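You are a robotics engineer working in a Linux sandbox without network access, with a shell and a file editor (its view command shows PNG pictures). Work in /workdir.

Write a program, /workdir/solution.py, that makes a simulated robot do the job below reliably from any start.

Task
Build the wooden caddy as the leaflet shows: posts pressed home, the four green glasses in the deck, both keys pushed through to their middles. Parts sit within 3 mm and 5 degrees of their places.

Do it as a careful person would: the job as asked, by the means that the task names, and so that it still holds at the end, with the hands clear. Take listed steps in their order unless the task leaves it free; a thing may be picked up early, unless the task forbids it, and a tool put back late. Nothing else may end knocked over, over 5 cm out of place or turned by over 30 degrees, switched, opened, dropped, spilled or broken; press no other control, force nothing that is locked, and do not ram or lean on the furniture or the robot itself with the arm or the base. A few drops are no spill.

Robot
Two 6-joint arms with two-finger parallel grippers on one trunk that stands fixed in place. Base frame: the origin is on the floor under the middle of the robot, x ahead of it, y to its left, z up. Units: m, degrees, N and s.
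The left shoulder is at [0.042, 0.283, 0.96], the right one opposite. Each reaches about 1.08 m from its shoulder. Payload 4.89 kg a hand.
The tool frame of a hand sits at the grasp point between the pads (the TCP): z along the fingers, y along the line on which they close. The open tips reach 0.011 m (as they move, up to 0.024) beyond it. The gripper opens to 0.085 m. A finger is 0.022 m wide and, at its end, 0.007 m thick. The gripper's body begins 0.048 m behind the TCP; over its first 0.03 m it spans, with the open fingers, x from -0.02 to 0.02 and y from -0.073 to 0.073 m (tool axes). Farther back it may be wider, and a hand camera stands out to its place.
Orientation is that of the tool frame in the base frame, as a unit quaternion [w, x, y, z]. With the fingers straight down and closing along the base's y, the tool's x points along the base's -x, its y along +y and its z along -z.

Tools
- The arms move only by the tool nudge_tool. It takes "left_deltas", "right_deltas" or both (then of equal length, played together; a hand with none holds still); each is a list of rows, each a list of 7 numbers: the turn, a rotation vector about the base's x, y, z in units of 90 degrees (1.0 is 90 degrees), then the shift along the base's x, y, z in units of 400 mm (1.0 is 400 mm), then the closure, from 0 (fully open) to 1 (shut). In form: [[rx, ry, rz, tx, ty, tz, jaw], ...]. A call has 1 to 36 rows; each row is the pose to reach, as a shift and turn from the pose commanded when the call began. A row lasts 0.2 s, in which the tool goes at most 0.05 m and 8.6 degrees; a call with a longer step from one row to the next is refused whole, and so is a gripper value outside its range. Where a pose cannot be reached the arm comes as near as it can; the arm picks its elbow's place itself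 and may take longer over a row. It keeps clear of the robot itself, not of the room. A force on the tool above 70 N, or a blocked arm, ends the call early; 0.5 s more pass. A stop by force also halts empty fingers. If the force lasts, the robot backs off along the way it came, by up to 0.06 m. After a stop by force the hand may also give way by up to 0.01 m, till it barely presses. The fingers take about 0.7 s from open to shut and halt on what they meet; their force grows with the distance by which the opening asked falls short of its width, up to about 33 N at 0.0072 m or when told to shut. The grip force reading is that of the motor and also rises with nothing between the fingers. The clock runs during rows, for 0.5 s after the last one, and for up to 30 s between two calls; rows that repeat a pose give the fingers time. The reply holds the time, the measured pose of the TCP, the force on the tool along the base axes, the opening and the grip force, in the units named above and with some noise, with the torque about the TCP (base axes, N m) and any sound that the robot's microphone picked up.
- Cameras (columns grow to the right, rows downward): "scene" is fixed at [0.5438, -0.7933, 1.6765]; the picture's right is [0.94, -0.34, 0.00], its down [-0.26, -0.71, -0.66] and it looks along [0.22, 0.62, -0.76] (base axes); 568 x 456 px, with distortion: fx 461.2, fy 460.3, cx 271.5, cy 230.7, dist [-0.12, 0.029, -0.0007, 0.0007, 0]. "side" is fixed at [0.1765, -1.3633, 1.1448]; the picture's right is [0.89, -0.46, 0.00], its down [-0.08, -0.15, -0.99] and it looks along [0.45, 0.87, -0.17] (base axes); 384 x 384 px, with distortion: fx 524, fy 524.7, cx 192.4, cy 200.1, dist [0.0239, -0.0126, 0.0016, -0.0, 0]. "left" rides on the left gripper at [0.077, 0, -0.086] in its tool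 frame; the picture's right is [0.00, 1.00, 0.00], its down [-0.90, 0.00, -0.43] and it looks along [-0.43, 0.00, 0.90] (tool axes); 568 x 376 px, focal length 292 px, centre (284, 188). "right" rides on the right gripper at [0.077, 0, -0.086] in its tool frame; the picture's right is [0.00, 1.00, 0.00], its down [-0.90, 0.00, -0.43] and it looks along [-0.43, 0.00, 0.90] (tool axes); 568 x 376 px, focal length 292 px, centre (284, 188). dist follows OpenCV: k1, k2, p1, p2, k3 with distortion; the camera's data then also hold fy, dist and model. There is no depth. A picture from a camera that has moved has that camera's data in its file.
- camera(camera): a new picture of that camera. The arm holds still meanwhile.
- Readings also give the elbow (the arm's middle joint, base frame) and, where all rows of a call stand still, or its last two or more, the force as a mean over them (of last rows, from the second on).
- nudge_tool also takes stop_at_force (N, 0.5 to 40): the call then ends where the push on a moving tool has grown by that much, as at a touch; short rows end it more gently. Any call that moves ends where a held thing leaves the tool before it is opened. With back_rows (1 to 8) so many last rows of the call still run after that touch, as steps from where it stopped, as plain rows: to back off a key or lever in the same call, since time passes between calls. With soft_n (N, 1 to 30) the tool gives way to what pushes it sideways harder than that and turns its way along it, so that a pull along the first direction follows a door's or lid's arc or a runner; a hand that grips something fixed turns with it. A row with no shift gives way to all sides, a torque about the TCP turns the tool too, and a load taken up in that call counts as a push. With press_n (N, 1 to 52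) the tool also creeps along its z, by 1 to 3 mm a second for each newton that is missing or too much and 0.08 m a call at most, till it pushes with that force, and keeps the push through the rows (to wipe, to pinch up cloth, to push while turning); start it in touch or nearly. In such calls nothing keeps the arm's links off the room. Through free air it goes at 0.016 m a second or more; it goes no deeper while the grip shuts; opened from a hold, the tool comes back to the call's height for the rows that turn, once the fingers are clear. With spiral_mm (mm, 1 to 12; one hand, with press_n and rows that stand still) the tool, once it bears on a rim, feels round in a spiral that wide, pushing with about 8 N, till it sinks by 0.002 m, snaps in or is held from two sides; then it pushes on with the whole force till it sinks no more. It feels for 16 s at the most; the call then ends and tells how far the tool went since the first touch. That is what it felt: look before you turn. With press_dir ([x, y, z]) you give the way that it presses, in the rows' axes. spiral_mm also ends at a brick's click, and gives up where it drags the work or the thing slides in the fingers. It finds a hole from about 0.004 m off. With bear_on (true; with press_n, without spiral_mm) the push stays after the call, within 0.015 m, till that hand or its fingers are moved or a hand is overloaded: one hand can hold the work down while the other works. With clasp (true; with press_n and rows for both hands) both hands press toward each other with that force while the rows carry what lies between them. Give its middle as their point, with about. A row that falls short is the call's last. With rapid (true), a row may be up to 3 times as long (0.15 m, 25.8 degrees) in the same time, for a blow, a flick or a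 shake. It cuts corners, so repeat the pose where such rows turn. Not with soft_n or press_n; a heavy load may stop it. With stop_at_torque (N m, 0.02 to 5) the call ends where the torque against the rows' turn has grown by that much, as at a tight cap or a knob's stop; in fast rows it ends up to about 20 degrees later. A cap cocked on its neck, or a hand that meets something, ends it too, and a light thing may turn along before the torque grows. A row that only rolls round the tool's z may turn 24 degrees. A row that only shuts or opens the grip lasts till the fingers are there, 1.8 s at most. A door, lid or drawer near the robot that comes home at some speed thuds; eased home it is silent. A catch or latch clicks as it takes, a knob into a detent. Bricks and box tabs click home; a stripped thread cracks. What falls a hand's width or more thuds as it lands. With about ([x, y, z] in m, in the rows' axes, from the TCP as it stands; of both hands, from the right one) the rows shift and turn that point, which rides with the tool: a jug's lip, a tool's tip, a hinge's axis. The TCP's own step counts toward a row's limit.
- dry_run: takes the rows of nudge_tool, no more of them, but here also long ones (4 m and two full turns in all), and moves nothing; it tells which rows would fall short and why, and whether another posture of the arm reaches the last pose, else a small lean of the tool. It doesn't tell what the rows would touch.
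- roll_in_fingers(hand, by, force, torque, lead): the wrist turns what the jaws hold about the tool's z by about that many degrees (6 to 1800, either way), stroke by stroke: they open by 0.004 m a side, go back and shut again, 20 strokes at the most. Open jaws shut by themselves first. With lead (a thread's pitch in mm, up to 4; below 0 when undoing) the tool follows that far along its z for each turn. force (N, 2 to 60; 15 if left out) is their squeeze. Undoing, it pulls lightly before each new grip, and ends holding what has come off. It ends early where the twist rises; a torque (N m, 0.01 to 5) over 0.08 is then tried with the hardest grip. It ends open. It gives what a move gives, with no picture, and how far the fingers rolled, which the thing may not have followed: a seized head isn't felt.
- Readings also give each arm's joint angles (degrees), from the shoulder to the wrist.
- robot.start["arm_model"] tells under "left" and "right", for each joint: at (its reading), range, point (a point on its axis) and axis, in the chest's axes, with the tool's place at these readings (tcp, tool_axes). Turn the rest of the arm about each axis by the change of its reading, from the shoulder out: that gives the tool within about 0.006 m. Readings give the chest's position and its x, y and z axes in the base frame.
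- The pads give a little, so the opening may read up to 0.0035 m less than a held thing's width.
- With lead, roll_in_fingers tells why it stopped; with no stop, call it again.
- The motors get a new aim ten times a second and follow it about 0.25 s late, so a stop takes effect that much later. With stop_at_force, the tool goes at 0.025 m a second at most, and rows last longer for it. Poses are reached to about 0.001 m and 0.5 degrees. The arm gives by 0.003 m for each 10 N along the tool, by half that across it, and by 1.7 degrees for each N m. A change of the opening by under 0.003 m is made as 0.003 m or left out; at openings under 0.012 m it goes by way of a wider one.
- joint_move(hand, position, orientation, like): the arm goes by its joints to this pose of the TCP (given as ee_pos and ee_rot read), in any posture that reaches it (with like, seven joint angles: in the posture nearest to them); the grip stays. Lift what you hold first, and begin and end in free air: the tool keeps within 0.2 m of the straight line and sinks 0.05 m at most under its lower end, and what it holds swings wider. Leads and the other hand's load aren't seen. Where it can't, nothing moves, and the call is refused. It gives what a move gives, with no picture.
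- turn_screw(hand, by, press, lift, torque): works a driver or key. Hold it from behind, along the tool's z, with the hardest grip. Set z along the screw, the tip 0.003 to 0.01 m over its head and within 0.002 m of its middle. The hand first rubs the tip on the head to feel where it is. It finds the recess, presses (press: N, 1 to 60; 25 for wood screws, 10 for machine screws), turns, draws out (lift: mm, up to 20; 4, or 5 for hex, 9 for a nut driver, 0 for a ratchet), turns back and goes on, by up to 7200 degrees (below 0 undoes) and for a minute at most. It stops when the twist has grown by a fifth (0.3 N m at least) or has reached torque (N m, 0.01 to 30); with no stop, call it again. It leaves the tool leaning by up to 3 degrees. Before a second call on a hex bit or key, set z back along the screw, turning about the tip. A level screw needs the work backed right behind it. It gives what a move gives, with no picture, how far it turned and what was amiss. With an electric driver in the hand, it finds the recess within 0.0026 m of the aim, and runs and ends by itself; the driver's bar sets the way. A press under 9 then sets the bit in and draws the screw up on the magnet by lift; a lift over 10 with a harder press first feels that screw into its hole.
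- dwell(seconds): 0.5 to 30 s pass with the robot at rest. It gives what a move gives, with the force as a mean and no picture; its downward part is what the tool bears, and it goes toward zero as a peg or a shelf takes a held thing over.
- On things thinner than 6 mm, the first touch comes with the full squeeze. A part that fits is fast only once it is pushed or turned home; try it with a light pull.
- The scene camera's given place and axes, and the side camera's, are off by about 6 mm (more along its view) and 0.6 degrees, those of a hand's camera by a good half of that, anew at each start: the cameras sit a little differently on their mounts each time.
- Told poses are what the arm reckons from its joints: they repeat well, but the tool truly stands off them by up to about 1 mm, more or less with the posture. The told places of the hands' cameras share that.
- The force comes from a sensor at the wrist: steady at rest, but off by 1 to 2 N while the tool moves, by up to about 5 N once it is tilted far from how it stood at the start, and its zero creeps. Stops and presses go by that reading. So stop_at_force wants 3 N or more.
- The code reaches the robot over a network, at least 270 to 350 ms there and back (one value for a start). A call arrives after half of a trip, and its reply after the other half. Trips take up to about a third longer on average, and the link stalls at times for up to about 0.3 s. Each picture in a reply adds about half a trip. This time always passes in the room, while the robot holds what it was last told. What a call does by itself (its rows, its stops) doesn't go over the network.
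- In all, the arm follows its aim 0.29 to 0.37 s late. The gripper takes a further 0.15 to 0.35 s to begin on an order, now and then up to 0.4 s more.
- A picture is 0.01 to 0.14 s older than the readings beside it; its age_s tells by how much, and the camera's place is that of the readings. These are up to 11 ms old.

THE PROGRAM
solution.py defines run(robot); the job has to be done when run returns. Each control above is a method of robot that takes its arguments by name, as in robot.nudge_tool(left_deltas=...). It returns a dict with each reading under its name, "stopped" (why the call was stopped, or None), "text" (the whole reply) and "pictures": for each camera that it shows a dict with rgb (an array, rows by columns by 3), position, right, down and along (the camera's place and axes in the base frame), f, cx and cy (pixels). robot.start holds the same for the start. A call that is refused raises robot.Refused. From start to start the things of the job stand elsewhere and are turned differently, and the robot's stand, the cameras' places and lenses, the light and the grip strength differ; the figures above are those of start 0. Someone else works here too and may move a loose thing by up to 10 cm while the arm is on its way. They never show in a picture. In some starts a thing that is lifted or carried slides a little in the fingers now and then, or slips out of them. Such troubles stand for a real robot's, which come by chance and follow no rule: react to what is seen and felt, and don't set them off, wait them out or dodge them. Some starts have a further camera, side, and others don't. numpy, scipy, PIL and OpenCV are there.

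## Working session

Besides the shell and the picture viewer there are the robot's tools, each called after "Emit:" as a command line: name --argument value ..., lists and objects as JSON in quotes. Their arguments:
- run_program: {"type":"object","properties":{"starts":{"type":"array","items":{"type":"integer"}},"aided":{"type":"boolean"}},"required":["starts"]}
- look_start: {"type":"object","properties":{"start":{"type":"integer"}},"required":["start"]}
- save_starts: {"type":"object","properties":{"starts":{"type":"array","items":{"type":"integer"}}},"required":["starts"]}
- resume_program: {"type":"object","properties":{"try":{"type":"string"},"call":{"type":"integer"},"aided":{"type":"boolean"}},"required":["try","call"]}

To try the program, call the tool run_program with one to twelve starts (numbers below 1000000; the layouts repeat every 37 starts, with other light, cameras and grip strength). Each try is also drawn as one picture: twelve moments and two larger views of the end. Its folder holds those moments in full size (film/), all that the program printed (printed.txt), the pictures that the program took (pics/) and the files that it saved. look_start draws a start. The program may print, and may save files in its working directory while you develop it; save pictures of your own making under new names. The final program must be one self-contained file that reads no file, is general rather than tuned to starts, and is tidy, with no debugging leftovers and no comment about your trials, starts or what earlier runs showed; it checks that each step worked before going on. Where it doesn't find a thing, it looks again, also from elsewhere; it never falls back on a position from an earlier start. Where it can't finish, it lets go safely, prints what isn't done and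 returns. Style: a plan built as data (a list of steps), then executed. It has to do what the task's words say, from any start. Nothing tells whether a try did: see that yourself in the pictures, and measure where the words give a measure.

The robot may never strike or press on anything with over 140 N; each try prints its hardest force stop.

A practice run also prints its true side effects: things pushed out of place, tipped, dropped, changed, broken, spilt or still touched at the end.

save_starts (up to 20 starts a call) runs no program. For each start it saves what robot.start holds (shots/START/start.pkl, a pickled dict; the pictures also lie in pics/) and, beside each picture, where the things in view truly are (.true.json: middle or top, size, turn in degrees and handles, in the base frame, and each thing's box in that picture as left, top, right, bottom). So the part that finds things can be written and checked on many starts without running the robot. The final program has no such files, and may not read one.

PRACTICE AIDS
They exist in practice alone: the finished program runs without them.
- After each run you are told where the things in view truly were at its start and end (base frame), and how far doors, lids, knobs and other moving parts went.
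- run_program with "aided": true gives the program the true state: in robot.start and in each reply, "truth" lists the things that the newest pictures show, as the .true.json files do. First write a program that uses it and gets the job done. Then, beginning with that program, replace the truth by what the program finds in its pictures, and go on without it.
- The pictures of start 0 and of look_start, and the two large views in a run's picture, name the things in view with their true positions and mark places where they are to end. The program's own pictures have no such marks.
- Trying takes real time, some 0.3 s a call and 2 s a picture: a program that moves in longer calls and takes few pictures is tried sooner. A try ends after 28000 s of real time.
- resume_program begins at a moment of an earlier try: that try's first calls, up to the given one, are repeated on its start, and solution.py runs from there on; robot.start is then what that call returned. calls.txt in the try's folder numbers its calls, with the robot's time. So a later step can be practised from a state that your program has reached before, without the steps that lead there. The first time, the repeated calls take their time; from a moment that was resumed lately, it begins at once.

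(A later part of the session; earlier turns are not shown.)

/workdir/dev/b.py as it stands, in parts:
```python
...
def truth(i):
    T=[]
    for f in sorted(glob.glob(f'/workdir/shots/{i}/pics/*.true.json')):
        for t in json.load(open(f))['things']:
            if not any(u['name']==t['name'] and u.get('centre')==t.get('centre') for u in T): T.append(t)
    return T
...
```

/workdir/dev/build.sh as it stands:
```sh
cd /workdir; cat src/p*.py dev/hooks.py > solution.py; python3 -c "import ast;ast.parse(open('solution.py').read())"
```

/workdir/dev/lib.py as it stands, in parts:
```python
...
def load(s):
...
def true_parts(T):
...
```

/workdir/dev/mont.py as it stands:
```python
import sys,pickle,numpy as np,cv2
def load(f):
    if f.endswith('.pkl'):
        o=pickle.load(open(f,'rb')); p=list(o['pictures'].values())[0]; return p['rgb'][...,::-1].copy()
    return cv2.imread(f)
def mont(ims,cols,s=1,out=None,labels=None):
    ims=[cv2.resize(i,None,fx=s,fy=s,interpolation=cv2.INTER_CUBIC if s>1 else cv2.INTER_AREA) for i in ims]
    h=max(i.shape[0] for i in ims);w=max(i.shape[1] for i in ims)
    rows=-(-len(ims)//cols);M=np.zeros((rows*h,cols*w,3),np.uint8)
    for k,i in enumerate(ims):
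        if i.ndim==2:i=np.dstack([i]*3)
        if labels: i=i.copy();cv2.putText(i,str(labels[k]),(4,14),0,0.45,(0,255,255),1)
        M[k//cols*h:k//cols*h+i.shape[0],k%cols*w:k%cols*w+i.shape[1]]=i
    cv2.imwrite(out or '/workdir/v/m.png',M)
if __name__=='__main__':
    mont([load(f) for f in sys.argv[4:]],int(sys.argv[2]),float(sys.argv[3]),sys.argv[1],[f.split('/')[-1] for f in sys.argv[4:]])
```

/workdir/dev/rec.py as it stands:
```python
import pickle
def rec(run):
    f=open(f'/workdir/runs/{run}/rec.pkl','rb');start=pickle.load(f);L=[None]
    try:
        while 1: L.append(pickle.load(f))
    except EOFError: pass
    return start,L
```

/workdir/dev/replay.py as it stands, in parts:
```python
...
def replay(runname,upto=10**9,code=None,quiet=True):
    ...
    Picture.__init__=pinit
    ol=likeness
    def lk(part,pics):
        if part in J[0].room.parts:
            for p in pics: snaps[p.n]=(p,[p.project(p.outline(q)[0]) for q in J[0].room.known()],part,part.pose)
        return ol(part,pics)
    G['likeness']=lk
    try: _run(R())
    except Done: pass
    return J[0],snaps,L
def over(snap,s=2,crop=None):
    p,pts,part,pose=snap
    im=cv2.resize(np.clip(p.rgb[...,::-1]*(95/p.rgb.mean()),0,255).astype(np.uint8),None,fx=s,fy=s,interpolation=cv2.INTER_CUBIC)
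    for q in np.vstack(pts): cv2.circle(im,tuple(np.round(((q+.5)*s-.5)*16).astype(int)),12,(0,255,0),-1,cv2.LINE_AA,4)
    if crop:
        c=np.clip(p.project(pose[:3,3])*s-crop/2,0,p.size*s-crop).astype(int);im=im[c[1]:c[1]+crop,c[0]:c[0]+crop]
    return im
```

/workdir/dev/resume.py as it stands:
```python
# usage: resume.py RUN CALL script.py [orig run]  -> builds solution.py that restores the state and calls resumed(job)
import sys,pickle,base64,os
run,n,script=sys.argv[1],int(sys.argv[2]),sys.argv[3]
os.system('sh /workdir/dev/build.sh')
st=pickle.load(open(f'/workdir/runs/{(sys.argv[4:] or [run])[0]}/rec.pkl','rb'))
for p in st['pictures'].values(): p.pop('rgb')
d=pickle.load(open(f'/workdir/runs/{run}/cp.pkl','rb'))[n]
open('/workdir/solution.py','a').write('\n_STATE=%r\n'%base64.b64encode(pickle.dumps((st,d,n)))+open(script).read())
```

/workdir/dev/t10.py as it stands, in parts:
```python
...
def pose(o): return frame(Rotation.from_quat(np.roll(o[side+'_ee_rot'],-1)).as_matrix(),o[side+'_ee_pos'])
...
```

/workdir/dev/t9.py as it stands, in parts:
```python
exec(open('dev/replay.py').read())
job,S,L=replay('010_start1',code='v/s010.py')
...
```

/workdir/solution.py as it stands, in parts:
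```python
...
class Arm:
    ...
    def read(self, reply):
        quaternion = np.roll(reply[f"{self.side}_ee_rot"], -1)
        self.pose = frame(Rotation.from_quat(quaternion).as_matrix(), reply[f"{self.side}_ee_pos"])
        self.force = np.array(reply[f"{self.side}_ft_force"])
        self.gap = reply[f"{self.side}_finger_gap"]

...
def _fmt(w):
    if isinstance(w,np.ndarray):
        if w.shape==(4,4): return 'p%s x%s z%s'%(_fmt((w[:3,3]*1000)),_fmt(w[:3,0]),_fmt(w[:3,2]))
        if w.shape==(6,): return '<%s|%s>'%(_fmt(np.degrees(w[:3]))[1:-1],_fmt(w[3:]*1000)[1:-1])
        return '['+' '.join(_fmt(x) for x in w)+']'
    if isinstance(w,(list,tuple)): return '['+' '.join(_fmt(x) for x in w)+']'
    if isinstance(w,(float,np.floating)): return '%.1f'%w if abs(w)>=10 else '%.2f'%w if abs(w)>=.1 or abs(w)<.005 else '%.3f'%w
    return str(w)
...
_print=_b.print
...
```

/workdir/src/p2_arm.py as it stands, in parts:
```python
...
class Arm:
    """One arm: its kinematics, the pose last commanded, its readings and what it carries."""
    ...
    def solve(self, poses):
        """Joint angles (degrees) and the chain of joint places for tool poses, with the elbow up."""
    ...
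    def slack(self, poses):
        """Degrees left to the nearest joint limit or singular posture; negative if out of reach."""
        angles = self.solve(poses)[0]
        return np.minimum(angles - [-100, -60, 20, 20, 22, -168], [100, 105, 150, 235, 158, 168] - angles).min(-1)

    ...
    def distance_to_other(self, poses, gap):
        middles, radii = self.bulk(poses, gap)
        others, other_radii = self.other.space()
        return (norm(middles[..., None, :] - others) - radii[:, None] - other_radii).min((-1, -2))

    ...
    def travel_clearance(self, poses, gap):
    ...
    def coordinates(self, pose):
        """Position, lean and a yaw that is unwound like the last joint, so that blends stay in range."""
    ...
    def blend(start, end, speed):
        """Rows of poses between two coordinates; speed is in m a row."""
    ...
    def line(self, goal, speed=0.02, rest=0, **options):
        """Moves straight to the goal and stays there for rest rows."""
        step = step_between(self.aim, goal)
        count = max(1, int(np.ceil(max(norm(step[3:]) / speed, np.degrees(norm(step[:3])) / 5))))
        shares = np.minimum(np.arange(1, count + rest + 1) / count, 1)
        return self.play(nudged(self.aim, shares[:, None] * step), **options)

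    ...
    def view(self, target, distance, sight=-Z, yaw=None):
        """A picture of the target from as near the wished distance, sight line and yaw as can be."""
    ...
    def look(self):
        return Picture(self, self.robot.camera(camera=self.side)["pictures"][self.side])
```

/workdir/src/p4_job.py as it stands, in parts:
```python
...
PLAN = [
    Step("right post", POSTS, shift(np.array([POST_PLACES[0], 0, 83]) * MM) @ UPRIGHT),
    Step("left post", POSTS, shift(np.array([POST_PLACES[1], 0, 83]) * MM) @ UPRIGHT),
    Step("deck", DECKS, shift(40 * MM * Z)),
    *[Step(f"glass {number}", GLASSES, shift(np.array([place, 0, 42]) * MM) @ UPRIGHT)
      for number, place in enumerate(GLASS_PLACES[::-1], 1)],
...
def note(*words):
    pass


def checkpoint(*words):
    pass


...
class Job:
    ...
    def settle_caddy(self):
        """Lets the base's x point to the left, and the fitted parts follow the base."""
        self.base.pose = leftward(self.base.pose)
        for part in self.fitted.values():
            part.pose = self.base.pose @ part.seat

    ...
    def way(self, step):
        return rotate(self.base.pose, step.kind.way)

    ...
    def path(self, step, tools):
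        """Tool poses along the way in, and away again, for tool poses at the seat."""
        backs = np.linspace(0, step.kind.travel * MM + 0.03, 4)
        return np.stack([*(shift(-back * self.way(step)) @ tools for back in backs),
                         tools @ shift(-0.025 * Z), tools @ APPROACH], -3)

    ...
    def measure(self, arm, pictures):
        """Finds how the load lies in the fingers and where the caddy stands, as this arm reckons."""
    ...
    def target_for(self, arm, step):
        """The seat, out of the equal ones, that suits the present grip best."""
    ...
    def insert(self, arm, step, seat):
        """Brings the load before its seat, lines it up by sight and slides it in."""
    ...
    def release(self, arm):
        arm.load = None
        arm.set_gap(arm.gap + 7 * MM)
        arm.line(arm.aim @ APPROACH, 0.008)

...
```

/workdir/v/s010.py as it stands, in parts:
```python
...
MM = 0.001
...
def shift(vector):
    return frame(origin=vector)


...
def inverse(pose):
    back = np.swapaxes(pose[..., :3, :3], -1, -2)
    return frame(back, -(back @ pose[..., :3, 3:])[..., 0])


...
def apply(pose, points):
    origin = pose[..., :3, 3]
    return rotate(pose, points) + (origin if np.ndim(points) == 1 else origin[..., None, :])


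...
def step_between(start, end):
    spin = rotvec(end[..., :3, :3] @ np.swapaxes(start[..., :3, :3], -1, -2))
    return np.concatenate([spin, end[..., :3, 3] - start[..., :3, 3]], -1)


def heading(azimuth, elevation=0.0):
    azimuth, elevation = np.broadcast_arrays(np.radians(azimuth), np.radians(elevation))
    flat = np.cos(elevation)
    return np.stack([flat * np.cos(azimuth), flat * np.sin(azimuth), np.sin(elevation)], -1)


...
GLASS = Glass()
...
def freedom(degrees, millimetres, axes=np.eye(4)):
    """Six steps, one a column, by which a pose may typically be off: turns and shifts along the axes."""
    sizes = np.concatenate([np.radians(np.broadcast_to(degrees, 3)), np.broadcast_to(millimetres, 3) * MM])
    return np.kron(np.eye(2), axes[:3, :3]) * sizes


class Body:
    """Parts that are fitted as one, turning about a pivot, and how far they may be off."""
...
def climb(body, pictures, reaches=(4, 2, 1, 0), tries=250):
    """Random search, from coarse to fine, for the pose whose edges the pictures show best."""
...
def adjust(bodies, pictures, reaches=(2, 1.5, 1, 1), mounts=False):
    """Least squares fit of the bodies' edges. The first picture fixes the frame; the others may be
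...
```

```bash
cd /workdir; grep -A8 "CHECKPOINT left key" runs/011_start1/notes.txt | cut -c1-200; cp solution.py v/s011.py; cat > dev/t11.py <<'E'
exec(open('dev/replay.py').read())
job,snaps,L=replay(sys.argv[1],code=f'runs/{sys.argv[1]}/solution.py',upto=max(map(int,sys.argv[4:]))+1)
_print(sorted(snaps)[-8:])
ns=[int(n) for n in sys.argv[4:] if int(n) in snaps]
s,crop=float(sys.argv[2]),int(sys.argv[3]) or None
mont([over(snaps[n],s,crop) for n in ns],3 if crop else 2,labels=ns)
for n in ns: _print(n,_fmt(snaps[n][3]),'tool',_fmt(snaps[n][0].tool))
_print(_fmt(job.base.pose))
E
python3 dev/t11.py 011_start1 4 440 243 244 247 248 234 235 233
```

```text
#230 CHECKPOINT left key
#230 options [0.24 0.19 0.29 0.12]
#235 pick right key 0.42 <0.00 -0.12 -0.38|-0.32 0.42 0.076> p[657.0 255.1 801.1] x[-0.86 0.00 -0.50] z[0.50 -0.00 -0.86] 0.034
#239 gap 0.010
#244 measure 0.57 0.74 <0.050 -0.70 0.048|0.17 -0.22 0.46> <0.00 -0.00 0.047|0.40 -0.43 0.17>
#248 measure 0.50 0.68 <0.019 -0.36 0.034|-0.46 -0.12 0.50> <-0.00 -0.00 -0.042|-0.18 -0.18 0.084>
#248 CHECKPOINT lined up left key
#248 PRINT Traceback (most recent call last):
  File "solution.py", line 1456, in runTraceback (most recent call last):
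  File "/workdir/dev/t11.py", line 2, in <module>
    job,snaps,L=replay(sys.argv[1],code=f'runs/{sys.argv[1]}/solution.py',upto=max(map(int,sys.argv[4:]))+1)
                ~~~~~~^^^^^^^^^^^^^^^^^^^^^^^^^^^^^^^^^^^^^^^^^^^^^^^^^^^^^^^^^^^^^^^^^^^^^^^^^^^^^^^^^^^^^^
  File "<string>", line 35, in replay
  File "<string>", line 1393, in run
  File "<string>", line 1365, in attempt
  File "<string>", line 1321, in insert
SystemError
```

View /workdir/v/m.png

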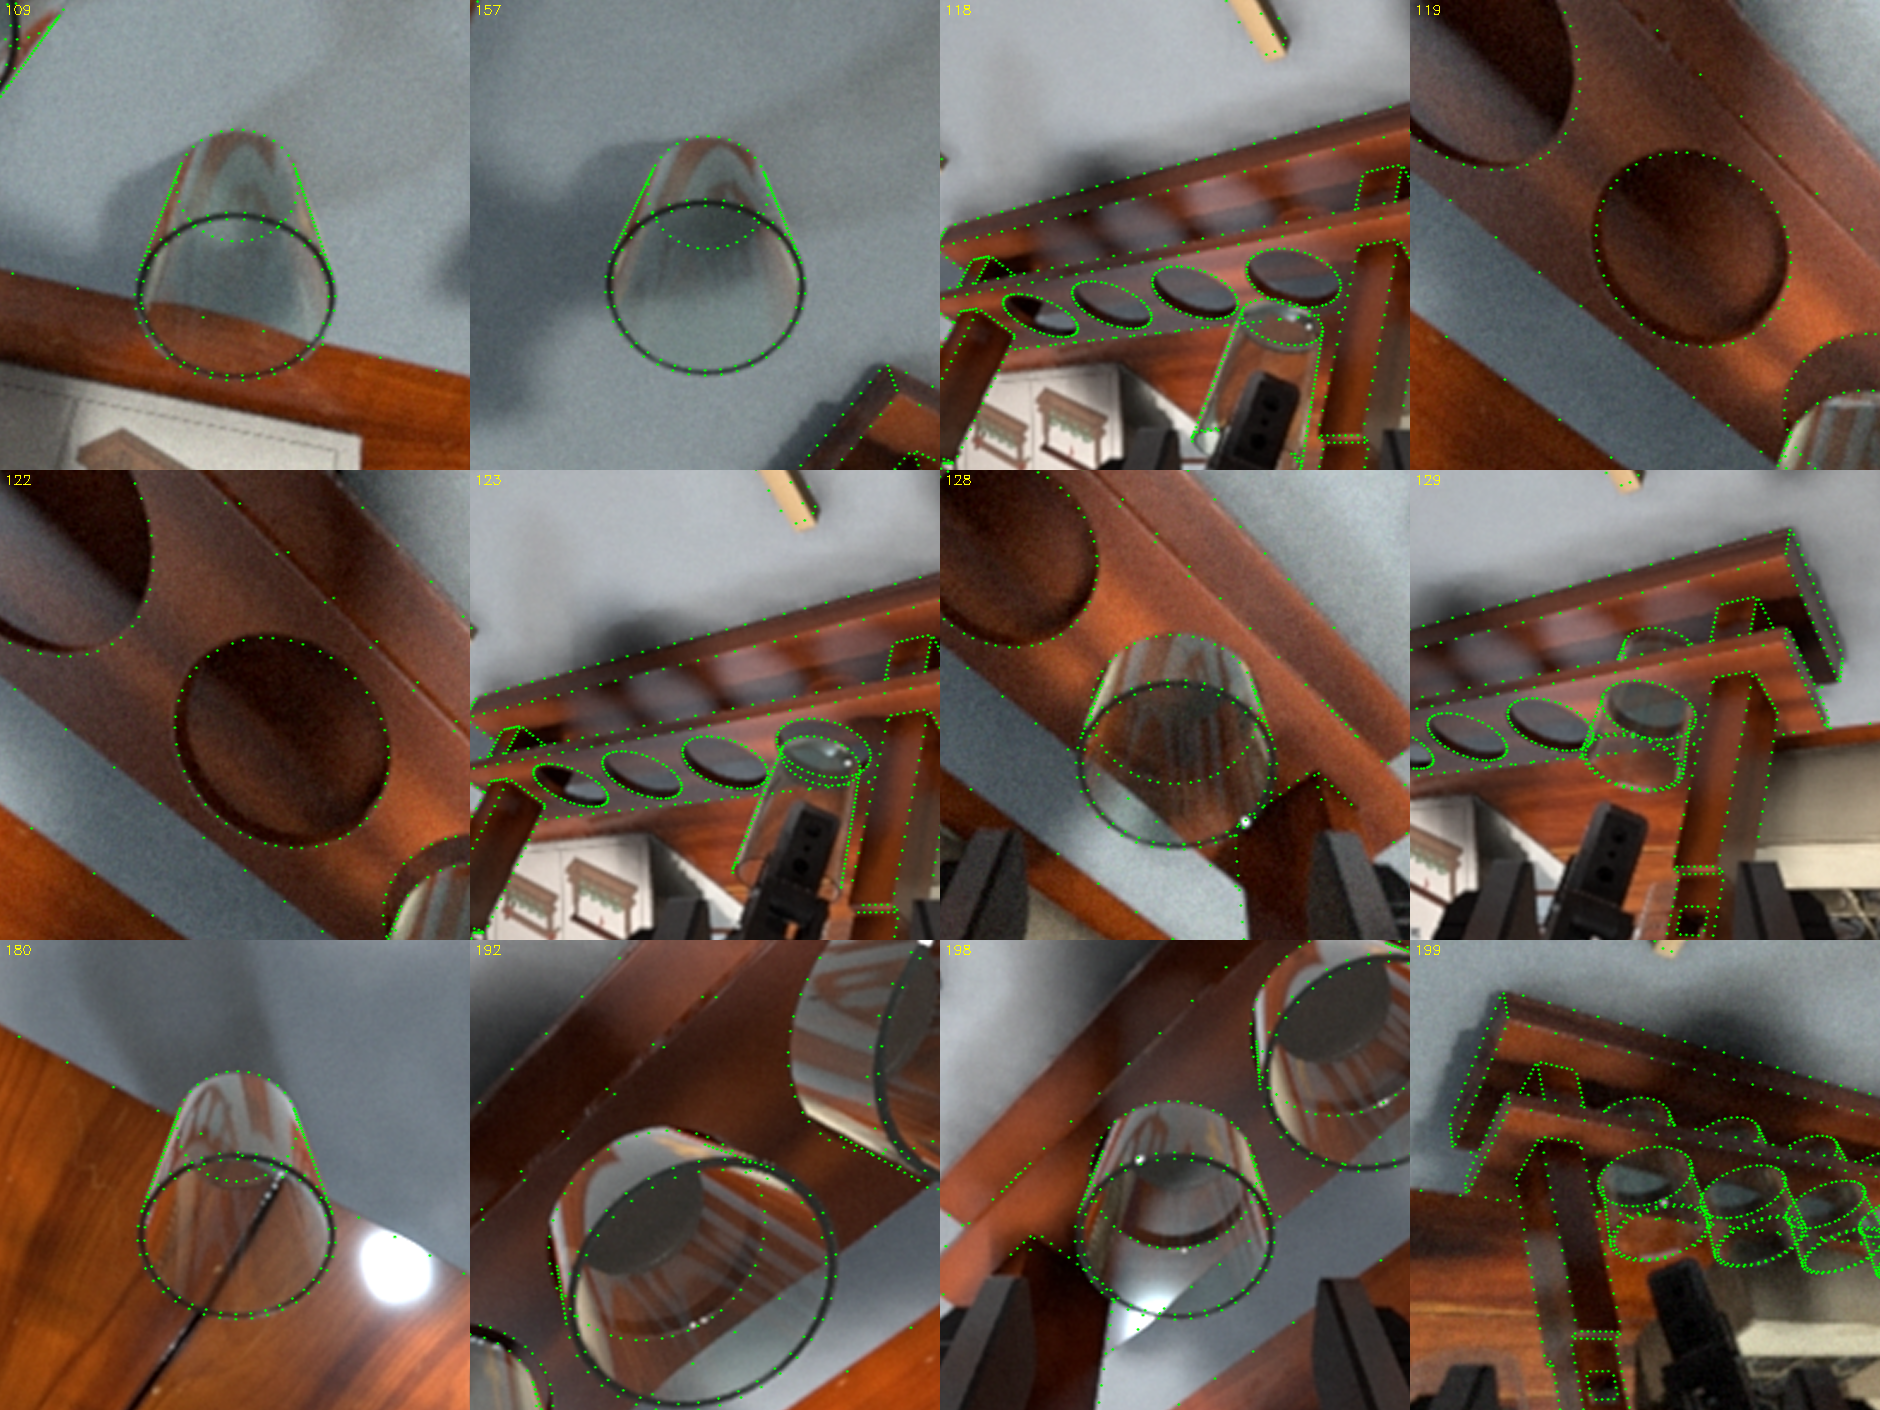

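```bash
cd /workdir; sed -i 's/except Done: pass/except (Done,SystemError): pass/' dev/replay.py; python3 dev/t11.py 011_start1 3 480 243 244 247 248 235
```

```text
[224, 229, 230, 235, 243, 244, 247, 248]
243 p[650.7 29.6 778.7] x[-0.00 1.00 -0.00] z[-0.00 0.00 1.00] tool p[501.7 301.3 1056.4] x[-0.38 -0.67 0.64] z[0.53 -0.72 -0.45]
244 p[650.7 29.6 778.7] x[-0.00 1.00 -0.00] z[-0.00 0.00 1.00] tool p[553.5 166.7 945.1] x[-0.86 -0.005 -0.51] z[0.51 -0.00 -0.86]
247 p[650.5 29.4 778.8] x[-0.00 1.00 -0.00] z[-0.00 0.00 1.00] tool p[572.9 165.6 945.4] x[-0.87 -0.00 -0.49] z[0.49 0.00 -0.87]
248 p[650.5 29.4 778.8] x[-0.00 1.00 -0.00] z[-0.00 0.00 1.00] tool p[501.7 301.1 1056.4] x[-0.38 -0.67 0.64] z[0.53 -0.72 -0.45]
235 p[689.5 255.0 784.8] x[1.00 -0.00 0.00] z[-0.00 -0.00 1.00] tool p[627.6 254.5 854.1] x[-0.86 0.00 -0.50] z[0.50 0.00 -0.86]
p[650.5 29.4 778.8] x[-0.00 1.00 -0.00] z[-0.00 0.00 1.00]
```

View /workdir/v/m.png

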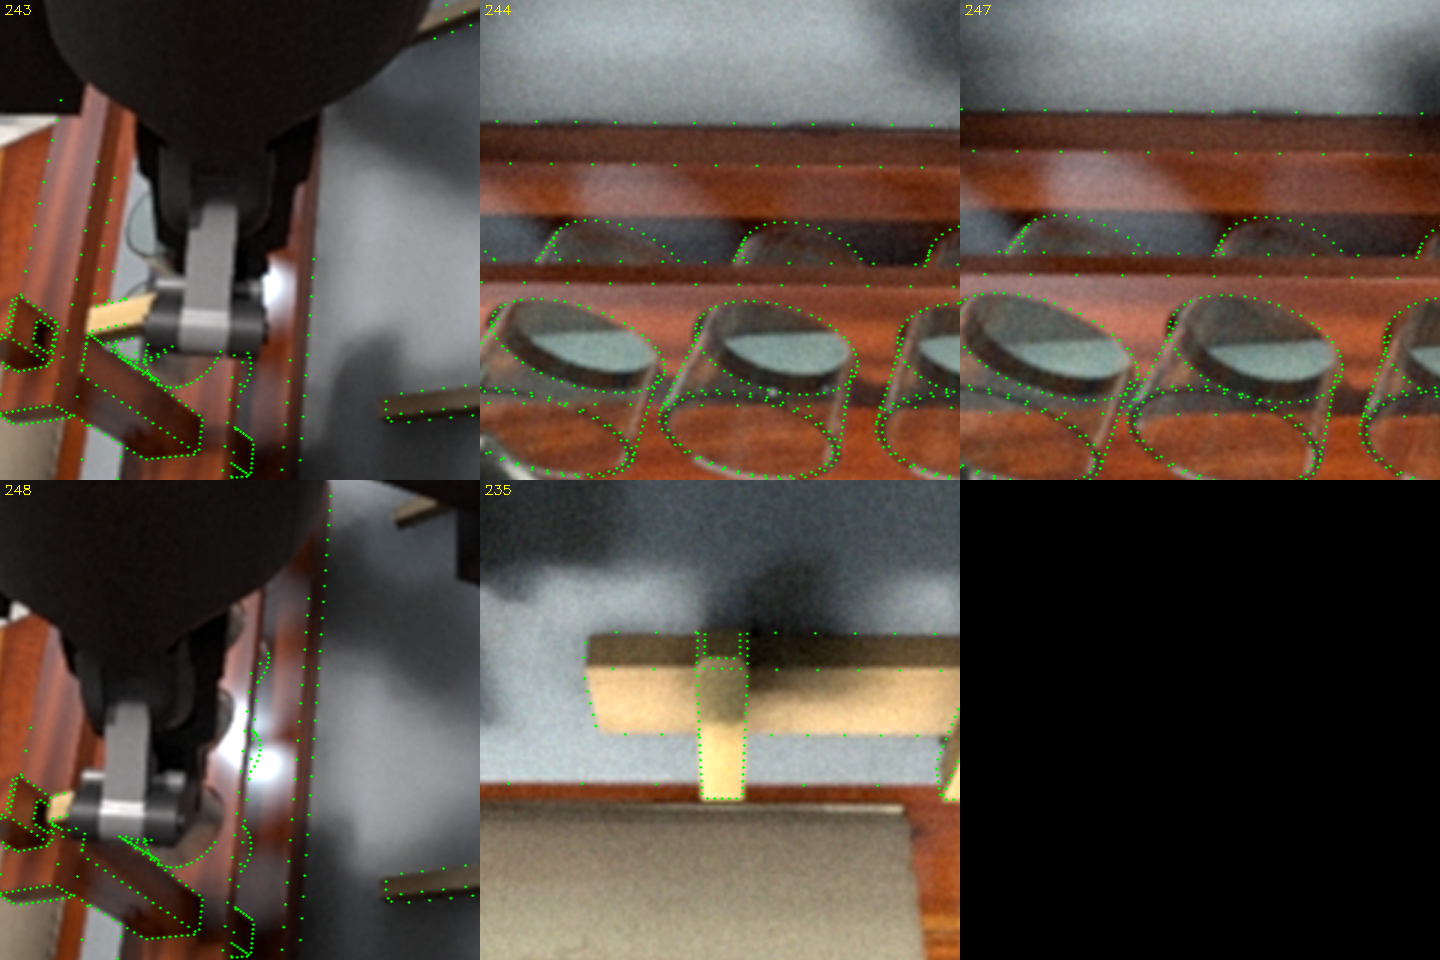

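```bash
cd /workdir; cat > dev/x1.py <<'E'

def resumed(job):
    step=PLAN[8];left,arm=job.arms;seat=job.target_for(arm,step)
    tool=lambda back: shift(-back * job.way(step)) @ job.base.pose @ seat @ inverse(arm.grip)
    arm.line(tool(.052),.003)
    left.view(apply(job.base.pose@step.seat,-.02*X),0.16,heading(-90,-25))
    note('view',left.pose,left.pose@left.mount)
    job.measure(arm,[arm.look(),left.look()])
    note('key',arm.load.pose)
    arm.line(tool(.043),.003)
    job.measure(arm,[arm.look(),left.look()])
    checkpoint(job,'x')
    T={b:tool(b*MM) for b in (41,36,30,22,14,6,0)}
    for b,t in T.items():
        r=arm.line(t,.002,rest=3,stop_at_force=5)
        pics=[arm.look(),left.look()]
        b0=job.base.pose
        B=[Body([job.base,*[p for p in job.fitted.values() if p.shape is not GLASS]],freedom((0.2,1.5,1),(2,1,1))),Body([arm.load],freedom(2,1.5))]
        for x in B: climb(x,pics)
        adjust(B,pics)
        note(b,step_between(t,arm.pose),arm.force,bool(r['stopped']),'base',step_between(b0,job.base.pose),'key',step_between(job.base.pose@seat,arm.load.pose))
        job.base.pose=b0;job.settle_caddy()
        if r['stopped']: break
    job.release(arm)
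E
python3 dev/resume.py 011_start1 248 dev/x1.py
```

```text
(no output)
```

Emit:
resume_program --try "011_start1" --call 248

```text
start 1: the program ran to its end; ended at 663 s after 31 calls; force stops 0; side effects: none; picture: runs/012_start1/film.png
truly, at the start (base frame, m): pale key middle [0.69, 0.315, 0.784], turned -90.0 degrees; pale key middle [0.69, 0.255, 0.784], turned -90.0 degrees; caddy deck middle [0.535, 0.03, 0.783], turned -90.0 degrees; caddy handle middle [0.455, 0.03, 0.785], turned -90.0 degrees; green shot glass middle [0.655, -0.297, 0.801], turned 131.0 degrees; green shot glass middle [0.589, -0.216, 0.801], turned -134.0 degrees; green shot glass middle [0.521, -0.293, 0.801], turned -88.0 degrees; green shot glass middle [0.7, -0.22, 0.801], turned -90.0 degrees; caddy post middle [0.518, 0.325, 0.778], turned 9.0 degrees; caddy post middle [0.518, 0.247, 0.778], turned 9.0 degrees; table carton top flap middle [0.805, 0.21, 0.828], turned to -0.0 degrees (shut 0.0, open 100.0); table carton front wall middle [0.779, 0.21, 0.795], turned to -0.0 degrees (shut 0.0, open 90.0); table carton slotted tuck middle [0.832, 0.21, 0.818], turned to 0.0 degrees (shut 0.0, open 80.0); shot glass middle [0.86, 0.287, 0.794], turned -90.0 degrees; table carton lid middle [0.926, 0.21, 0.862], turned to 11.9 degrees (shut 0.0, open 100.0); shot glass middle [0.86, 0.236, 0.794], turned 57.0 degrees
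truly, at the end (base frame, m): pale key middle [0.69, 0.315, 0.784], turned -90.0 degrees; pale key middle [0.65, 0.166, 0.928], turned -90.0 degrees; caddy deck middle [0.65, 0.03, 0.819], turned -90.0 degrees; caddy handle middle [0.651, 0.03, 0.917], turned -90.0 degrees; green shot glass middle [0.651, 0.059, 0.821], turned 160.0 degrees; green shot glass middle [0.65, 0.002, 0.821], turned -120.0 degrees; green shot glass middle [0.651, -0.058, 0.821], turned -73.0 degrees; green shot glass middle [0.65, 0.117, 0.821], turned -60.0 degrees; caddy post middle [0.65, -0.106, 0.862], turned -90.0 degrees; caddy post middle [0.651, 0.166, 0.862], turned 90.0 degrees; table carton top flap middle [0.805, 0.21, 0.828], turned to -0.0 degrees (shut 0.0, open 100.0); table carton front wall middle [0.779, 0.21, 0.795], turned to -0.0 degrees (shut 0.0, open 90.0); table carton slotted tuck middle [0.832, 0.21, 0.818], turned to 0.0 degrees (shut 0.0, open 80.0); caddy base middle [0.65, 0.03, 0.779], turned -90.0 degrees; shot glass middle [0.86, 0.184, 0.794], turned 0.0 degrees; shot glass middle [0.86, 0.236, 0.794], turned 57.0 degrees
truly, parts that move: table carton top flap turns from 0 (shut) to 100 (open) degrees: -0 at the start, -0 to -0 on the way, -0 at the end; table carton front wall turns from 0 (shut) to 90 (open) degrees: -0 at the start, -0 to -0 on the way, -0 at the end; table carton slotted tuck turns from 0 (shut) to 80 (open) degrees: 0 at the start, 0 to 0 on the way, 0 at the end; table carton lid turns from 0 (shut) to 100 (open) degrees: 11.9 at the start, 11.9 to 11.9 on the way, 11.9 at the end; kitchen scale tare button slides from 0 (shut) to 2 (open) mm: -0 at the start, -0 to -0 on the way, -0 at the end
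```

```bash
cd /workdir; cut -c1-190 runs/012_start1/notes.txt; python3 - <<'E'
import sys;sys.path.insert(0,'dev')
from rec import rec
from mont import mont
s,L=rec('012_start1')
ims=[(i,list(o['pictures'].values())[0]['rgb'][...,::-1]) for i,(n,k,o) in enumerate(L[1:],249) if n=='camera']
sel=[ims[j] for j in (3,4,-2,-1)]
mont([i for _,i in sel],2,1.2,labels=[n for n,_ in sel])
E
```

```text
#251 view p[651.5 226.2 936.1] x[-0.79 -0.13 0.60] z[-0.078 -0.95 -0.31] p[596.7 300.9 1006.7] x[-0.60 0.29 -0.75] z[0.27 -0.80 -0.53]
#253 measure 0.50 0.76 <0.066 -0.037 -0.00|-0.16 0.070 0.35> <0.013 0.008 0.014|-0.11 0.21 0.27>
#253 key p[598.2 165.9 928.4] x[1.00 0.00 0.008] z[-0.008 0.00 1.00]
#256 measure 0.52 0.68 <0.031 0.16 -0.056|0.38 -0.009 -0.44> <0.00 0.00 -0.006|-0.025 0.016 -0.051>
#256 CHECKPOINT x
#259 41 <-0.12 -0.21 0.025|-0.20 -0.16 -0.13> [-1.20 0.80 -0.10] False base <0.040 0.21 -0.058|-0.79 -0.15 0.70> key <-0.80 -0.079 -0.00|-41.4 -0.099 -0.068>
#262 36 <0.21 0.26 0.11|-0.098 -0.27 0.55> [-3.00 1.40 0.00] False base <-0.013 0.68 -0.048|-0.60 -0.14 0.81> key <-0.68 0.11 -0.088|-37.7 0.062 0.30>
#265 30 <0.16 -0.10 -0.14|-0.20 0.52 1.64> [-4.20 -0.30 3.50] False base <0.014 2.88 -0.092|0.15 -0.27 1.78> key <-0.61 -3.05 -0.048|-37.9 0.48 0.48>
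#268 22 <-0.12 -0.10 0.50|-0.20 -0.40 -0.79> [-2.80 0.70 2.30] False base <0.008 0.27 -0.084|-0.90 -0.25 0.78> key <-0.61 -0.83 0.094|-23.0 -0.28 -0.36>
#271 14 <-0.12 0.26 0.025|0.10 -0.009 -0.61> [-1.20 0.50 2.00] False base <0.007 0.30 0.051|-0.45 -0.053 0.65> key <-0.092 -0.35 -0.026|-14.1 -0.066 -0.43>
#274 6 <-0.12 0.26 0.025|0.10 0.078 -0.53> [-2.40 1.00 2.50] False base <-0.029 0.42 -0.071|-0.95 -0.20 0.92> key <-0.65 -1.25 0.19|-5.95 0.083 -0.41>
#277 0 <-0.23 0.40 -0.00|0.00 -0.13 -0.45> [-1.50 0.40 -0.40] False base <0.027 0.37 0.083|-0.70 -0.11 0.62> key <-1.12 -0.61 -0.21|0.009 -0.30 -0.37>
#279 END real 59 cpu 3
```

View /workdir/v/m.png

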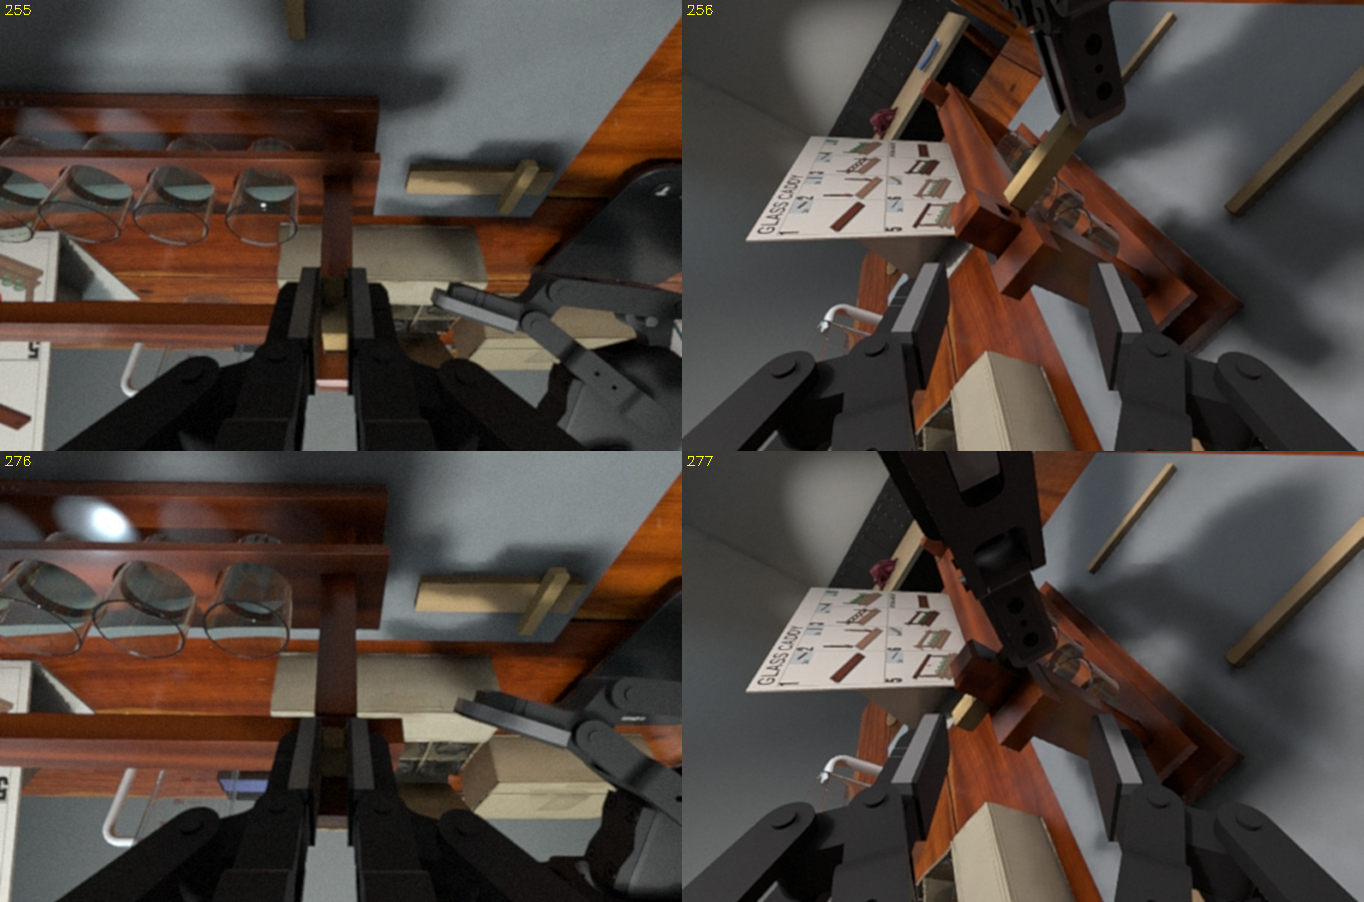

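```bash
cd /workdir; python3 - <<'E'
import sys;sys.path.insert(0,'dev')
from sub import sub
sub('dev/t6.py',"    B,parts=true_parts(truth(s));job.room.board.pose=B\n","""    T=truth(s);K=[('caddy deck',0,0,783),('caddy base',115,0,779),('caddy handle',-80,0,785),('long grey work board',45,0,769),('pale key',155,225,784),('pale key',155,285,784),('caddy post',-17,217,778),('caddy post',-17,295,778)]
    o=[np.array(t['centre'])-np.array(k[1:])*MM for k in K[:4] for t in T if t['name']==k[0]][0]
    B,parts=true_parts([t for t in T if 'green' in t['name']]+[dict(name=k[0],centre=o+np.array(k[1:])*MM) for k in K]);job.room.board.pose=B
""")
E
(OMP_NUM_THREADS=1 timeout 550 python3 dev/t6.py $(seq 0 18) > v/a.txt 2>&1 &  OMP_NUM_THREADS=1 timeout 550 python3 dev/t6.py $(seq 19 36) > v/b.txt 2>&1; wait); cat v/a.txt v/b.txt | sed 's/24\///g'
```

```text
0 [0.80 -0.020] l39 l39 r0 r10 r5 r0 r71 r9 l29 l29 1910 15s
1 [0.65 0.030] l45 l39 r0 r4 r0 r0 l5 r0 r29 l24 1924 24s
2 [0.70 0.030] l45 l39 l0 r4 r0 r0 l4 r0 l24 l29 1867 23s
3 [0.85 -0.020] l34 l29 r9 r19 r14 r71 r56 r15 l29 l34 2013 11s
4 [0.70 0.080] l45 l45 l0 l5 l0 r0 r71 l0 l24 l24 1877 18s
5 [0.75 -0.020] l45 l45 r0 r4 r0 r5 r71 r0 l29 l29 1884 16s
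6 [0.65 0.030] l45 l39 r0 r4 l0 l0 r71 r0 r29 l24 2009 18s
7 [0.80 -0.020] l39 l39 r0 r10 r5 r5 r5 r9 l29 l29 1919 15s
8 [0.75 0.030] l45 l45 l0 r10 r5 [put glass 3 in the deck: no hand can get a grip on the glass] r71 l0 l29 l29 1740 14s
9 [0.80 0.080] l39 l39 l0 l9 r14 r10 r66 l4 l29 l29 1997 11s
10 [0.80 0.030] l39 l39 l0 l5 l4 r5 r5 l9 l29 l29 1965 15s
11 [0.70 0.030] l45 l39 l0 r4 [put glass 1 in the deck: the right arm has no free way] l5 r0 r71 r0 l24 l29 1885 19s
12 [0.75 0.030] l45 l45 l0 l5 r4 r0 r4 [put glass 4 in the deck: the right arm has no free way] l0 l29 l29 1736 21s
13 [0.70 0.030] l45 l39 l0 l5 r0 r71 r71 r0 l24 l29 1978 16s
14 [0.70 0.030] l45 l39 l0 r5 l0 r0 r4 [put glass 4 in the deck: the right arm has no free way] r0 l24 l29 1772 23s
15 [0.70 0.080] l45 l45 l0 l5 r5 r71 [put glass 4 in the deck: no hand can get a grip on the glass] l0 l24 l24 1725 16s
16 [0.80 0.080] l39 l39 l0 l10 r14 r10 r71 l4 l29 l29 2000 11s
17 [0.65 0.080] l45 l45 r0 r5 l0 r71 r66 r0 r34 [push the left key through: the right arm has no free way] l24 [push the right key through: the right arm has no free way] 1666 19s
18 [0.70 -0.020] l45 l45 r0 r4 r0 r71 r71 l0 l29 l29 1963 16s
19 [0.70 0.030] l45 l39 l0 r4 l4 r0 r66 r0 l24 l29 1983 21s
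20 [0.70 0.030] l45 l39 l0 l5 r0 r0 r71 r0 l24 l29 1948 18s
21 [0.70 0.030] l45 l39 l0 r4 r0 r71 r71 r0 l24 l29 1984 16s
22 [0.80 -0.020] l39 l39 r0 r10 r4 r3/71 r66 r9 l29 l29 1974 11s
23 [0.80 0.030] l39 l39 l0 l9 r10 r71 r66 l9 l29 l29 2036 10s
24 [0.70 -0.020] l45 l45 r0 r5 r0 l4 r4 [put glass 4 in the deck: the right arm has no free way] l0 l29 l29 1769 23s
25 [0.75 0.080] l45 l45 l0 l4 r10 r3/66 r66 l0 l29 l29 2020 17s
26 [0.80 -0.020] l39 l39 r0 r10 r4 r5 r66 r9 l29 l29 1940 13s
27 [0.80 0.080] l39 l39 l0 l4 r14 r10 r56 l4 l29 l29 1984 13s
28 [0.70 0.030] l45 l39 l0 r5 l0 r71 r71 r0 l24 l29 2029 16s
29 [0.85 0.030] l34 l34 l9 l14 r14 r66 r56 l15 l29 l34 2048 10s
30 [0.70 -0.020] l45 l45 r0 r4 r0 l0 r4 [put glass 4 in the deck: the right arm has no free way] l0 l29 l29 1737 22s
31 [0.80 0.030] l39 l39 l0 l9 r10 r5 [put glass 4 in the deck: no hand can get a grip on the glass] l9 l29 l29 1755 13s
32 [0.85 -0.020] l34 l29 r9 r19 r14 r9 r4 r15 l29 l34 1926 15s
33 [0.65 -0.020] l45 l39 l0 r4 l0 r0 r4 [put glass 4 in the deck: the right arm has no free way] r0 r29 l24 1764 24s
34 [0.75 -0.020] l45 l45 r0 r5 [put glass 1 in the deck: the right arm has no free way] r0 r71 r3/51 r0 l29 l29 1963 15s
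35 [0.65 -0.020] l45 l39 l0 r4 l0 r5 r71 r0 r29 l24 1978 18s
36 [0.70 0.030] l45 l39 l0 r5 l0 r0 l5 r0 l24 l29 1889 21s
```

```bash
cd /workdir; cat > dev/t12.py <<'E'
src=open('dev/t6.py').read();a,b=src.split("if __name__=='__main__':")
exec(a)
ogo=Arm.go
def go(s,goal):
    try: ogo(s,goal)
    except Trouble:
        import traceback
        E=np.array([s.aim,goal])
        _print([f.name for f in traceback.extract_stack()][-5:],s.side,'gap',s.gap)
        for p in E: _print('  ',_fmt(p),np.round(s.solve(p)[0]),_fmt(s.slack(p)),_fmt(s.travel_clearance(p[None],s.gap)*1000),_fmt(s.distance_to_other(p[None],s.gap)*1000),np.round(np.degrees(s.coordinates(p)[3:])))
        _print('  other',_fmt(s.other.aim));P=s.blend(*map(s.coordinates,E),.04);_print(np.round(s.slack(P)[::2]),np.round(s.travel_clearance(P,s.gap)[::2]*1000))
        raise
Arm.go=go
exec('if 1:'+b)
E
(python3 dev/t12.py 11 12 > v/a.txt 2>&1 &  python3 dev/t12.py 17 > v/b.txt 2>&1; wait); cat v/a.txt v/b.txt | cut -c1-260; cp runs/008_start68/film.png v/f68.png; ls runs/008_start68/pics | head -30 | tr '\n' ' '
```

```text
['<module>', '<module>', 'fit', 'insert', 'go'] right gap 0.046
   p[687.0 -197.3 871.4] x[-0.96 -0.26 -0.087] z[0.084 0.023 -1.00] [  8.  30.  96. 130.  89.  -7.] 54.5 [25.5] [520.5] [ 1. -5. 15.]
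   p[699.2 116.2 910.9] x[-0.70 -0.70 -0.087] z[0.062 0.062 -1.00] [ 30.  49.  55. 109.  89. -15.] 34.6 [6.35] [282.1] [ 4. -4. 45.]
  other p[420.0 420.0 1080.0] x[-1.00 -0.00 0.00] z[0.00 0.00 -1.00]
[55. 59. 64. 55. 44. 36.] [19. -8. -9. 10. 19.  9.]
11 [0.70 0.030] l24/45 l24/39 l24/0 r24/4 [put glass 1 in the deck: the right arm has no free way] l24/5 r24/0 r24/71 r24/0 l24/24 l24/29 1885 18s
['<module>', '<module>', 'fit', 'insert', 'go'] right gap 0.046
   p[689.9 -284.5 871.4] x[-0.86 -0.50 0.087] z[-0.075 -0.044 -1.00] [  1.  31.  91. 117.  92. -29.] 59.1 [40.0] [586.3] [-3.  4. 30.]
   p[750.8 -56.2 910.9] x[-0.70 -0.70 0.087] z[-0.062 -0.062 -1.00] [ 19.  47.  57.  99.  92. -26.] 37.0 [6.35] [424.0] [-4.  4. 45.]
  other p[420.0 420.0 1080.0] x[-1.00 -0.00 0.00] z[-0.00 -0.00 -1.00]
[60. 64. 54. 43. 37.] [41. 50.  9. -9.  6.]
12 [0.75 0.030] l24/45 l24/45 l24/0 l24/5 r24/4 r24/0 r24/4 [put glass 4 in the deck: the right arm has no free way] l24/0 l24/29 l24/29 1736 19s
['<module>', '<module>', 'fit', 'insert', 'go'] right gap 0.01
   p[653.1 305.0 839.6] x[-0.82 0.00 -0.57] z[0.57 0.00 -0.82] [ 49.  66.  45. 135. 116.  43.] 25.0 [28.4] [48.7] [  0. -35.  -0.]
   p[549.1 216.0 945.2] x[-0.82 0.00 -0.57] z[0.57 0.00 -0.82] [ 51.  40.  77. 142. 116.  45.] 41.7 [19.0] [70.0] [  0. -35.   0.]
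  other p[420.0 420.0 1080.0] x[-1.00 0.00 -0.00] z[0.00 0.00 -1.00]
[27. 40. 42. 42.] [22. 17. -2. 19.]
['fetch', 'g', 'grip', 'park', 'go'] right gap 0.01
   p[653.1 305.0 839.6] x[-0.82 0.00 -0.57] z[0.57 0.00 -0.82] [ 49.  66.  45. 135. 116.  43.] 25.0 [28.4] [48.7] [  0. -35.  -0.]
   p[420.0 -420.0 1080.0] x[-1.00 0.00 0.00] z[0.00 0.00 -1.00] [-22. -22. 116.  95.  90. -22.] 33.5 [50.0] [603.5] [ 0. -0.  0.]
  other p[420.0 420.0 1080.0] x[-1.00 0.00 -0.00] z[0.00 0.00 -1.00]
[26. 31. 41. 47. 50. 53. 49. 41. 35. 32. 30. 31. 32. 33. 33.] [26.  9. -7. -7. 21. 37. 50. 50. 50. 50. 50. 50. 50. 50. 50.]
17 [0.65 0.080] l24/45 l24/45 r24/0 r24/5 l24/0 r24/71 r24/66 r24/0 r24/34 [push the left key through: the right arm has no free way] l24/24 [push the right key through: the right arm has no free way] 1666 19s
000_left.json 000_left.png 000_right.json 000_right.png 000_scene.json 000_scene.png 000_side.json 000_side.png 002_left.json 002_left.png 004_right.json 004_right.png 009_left.json 009_left.png 011_left.json 011_left.png 014_left.json 014_left.png 018_left.json 018_left.png 021_left.json 021_left.png 025_right.json 025_right.png 028_right.json 028_right.png 031_right.json 031_right.png 035_right.json 035_right.png 
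```

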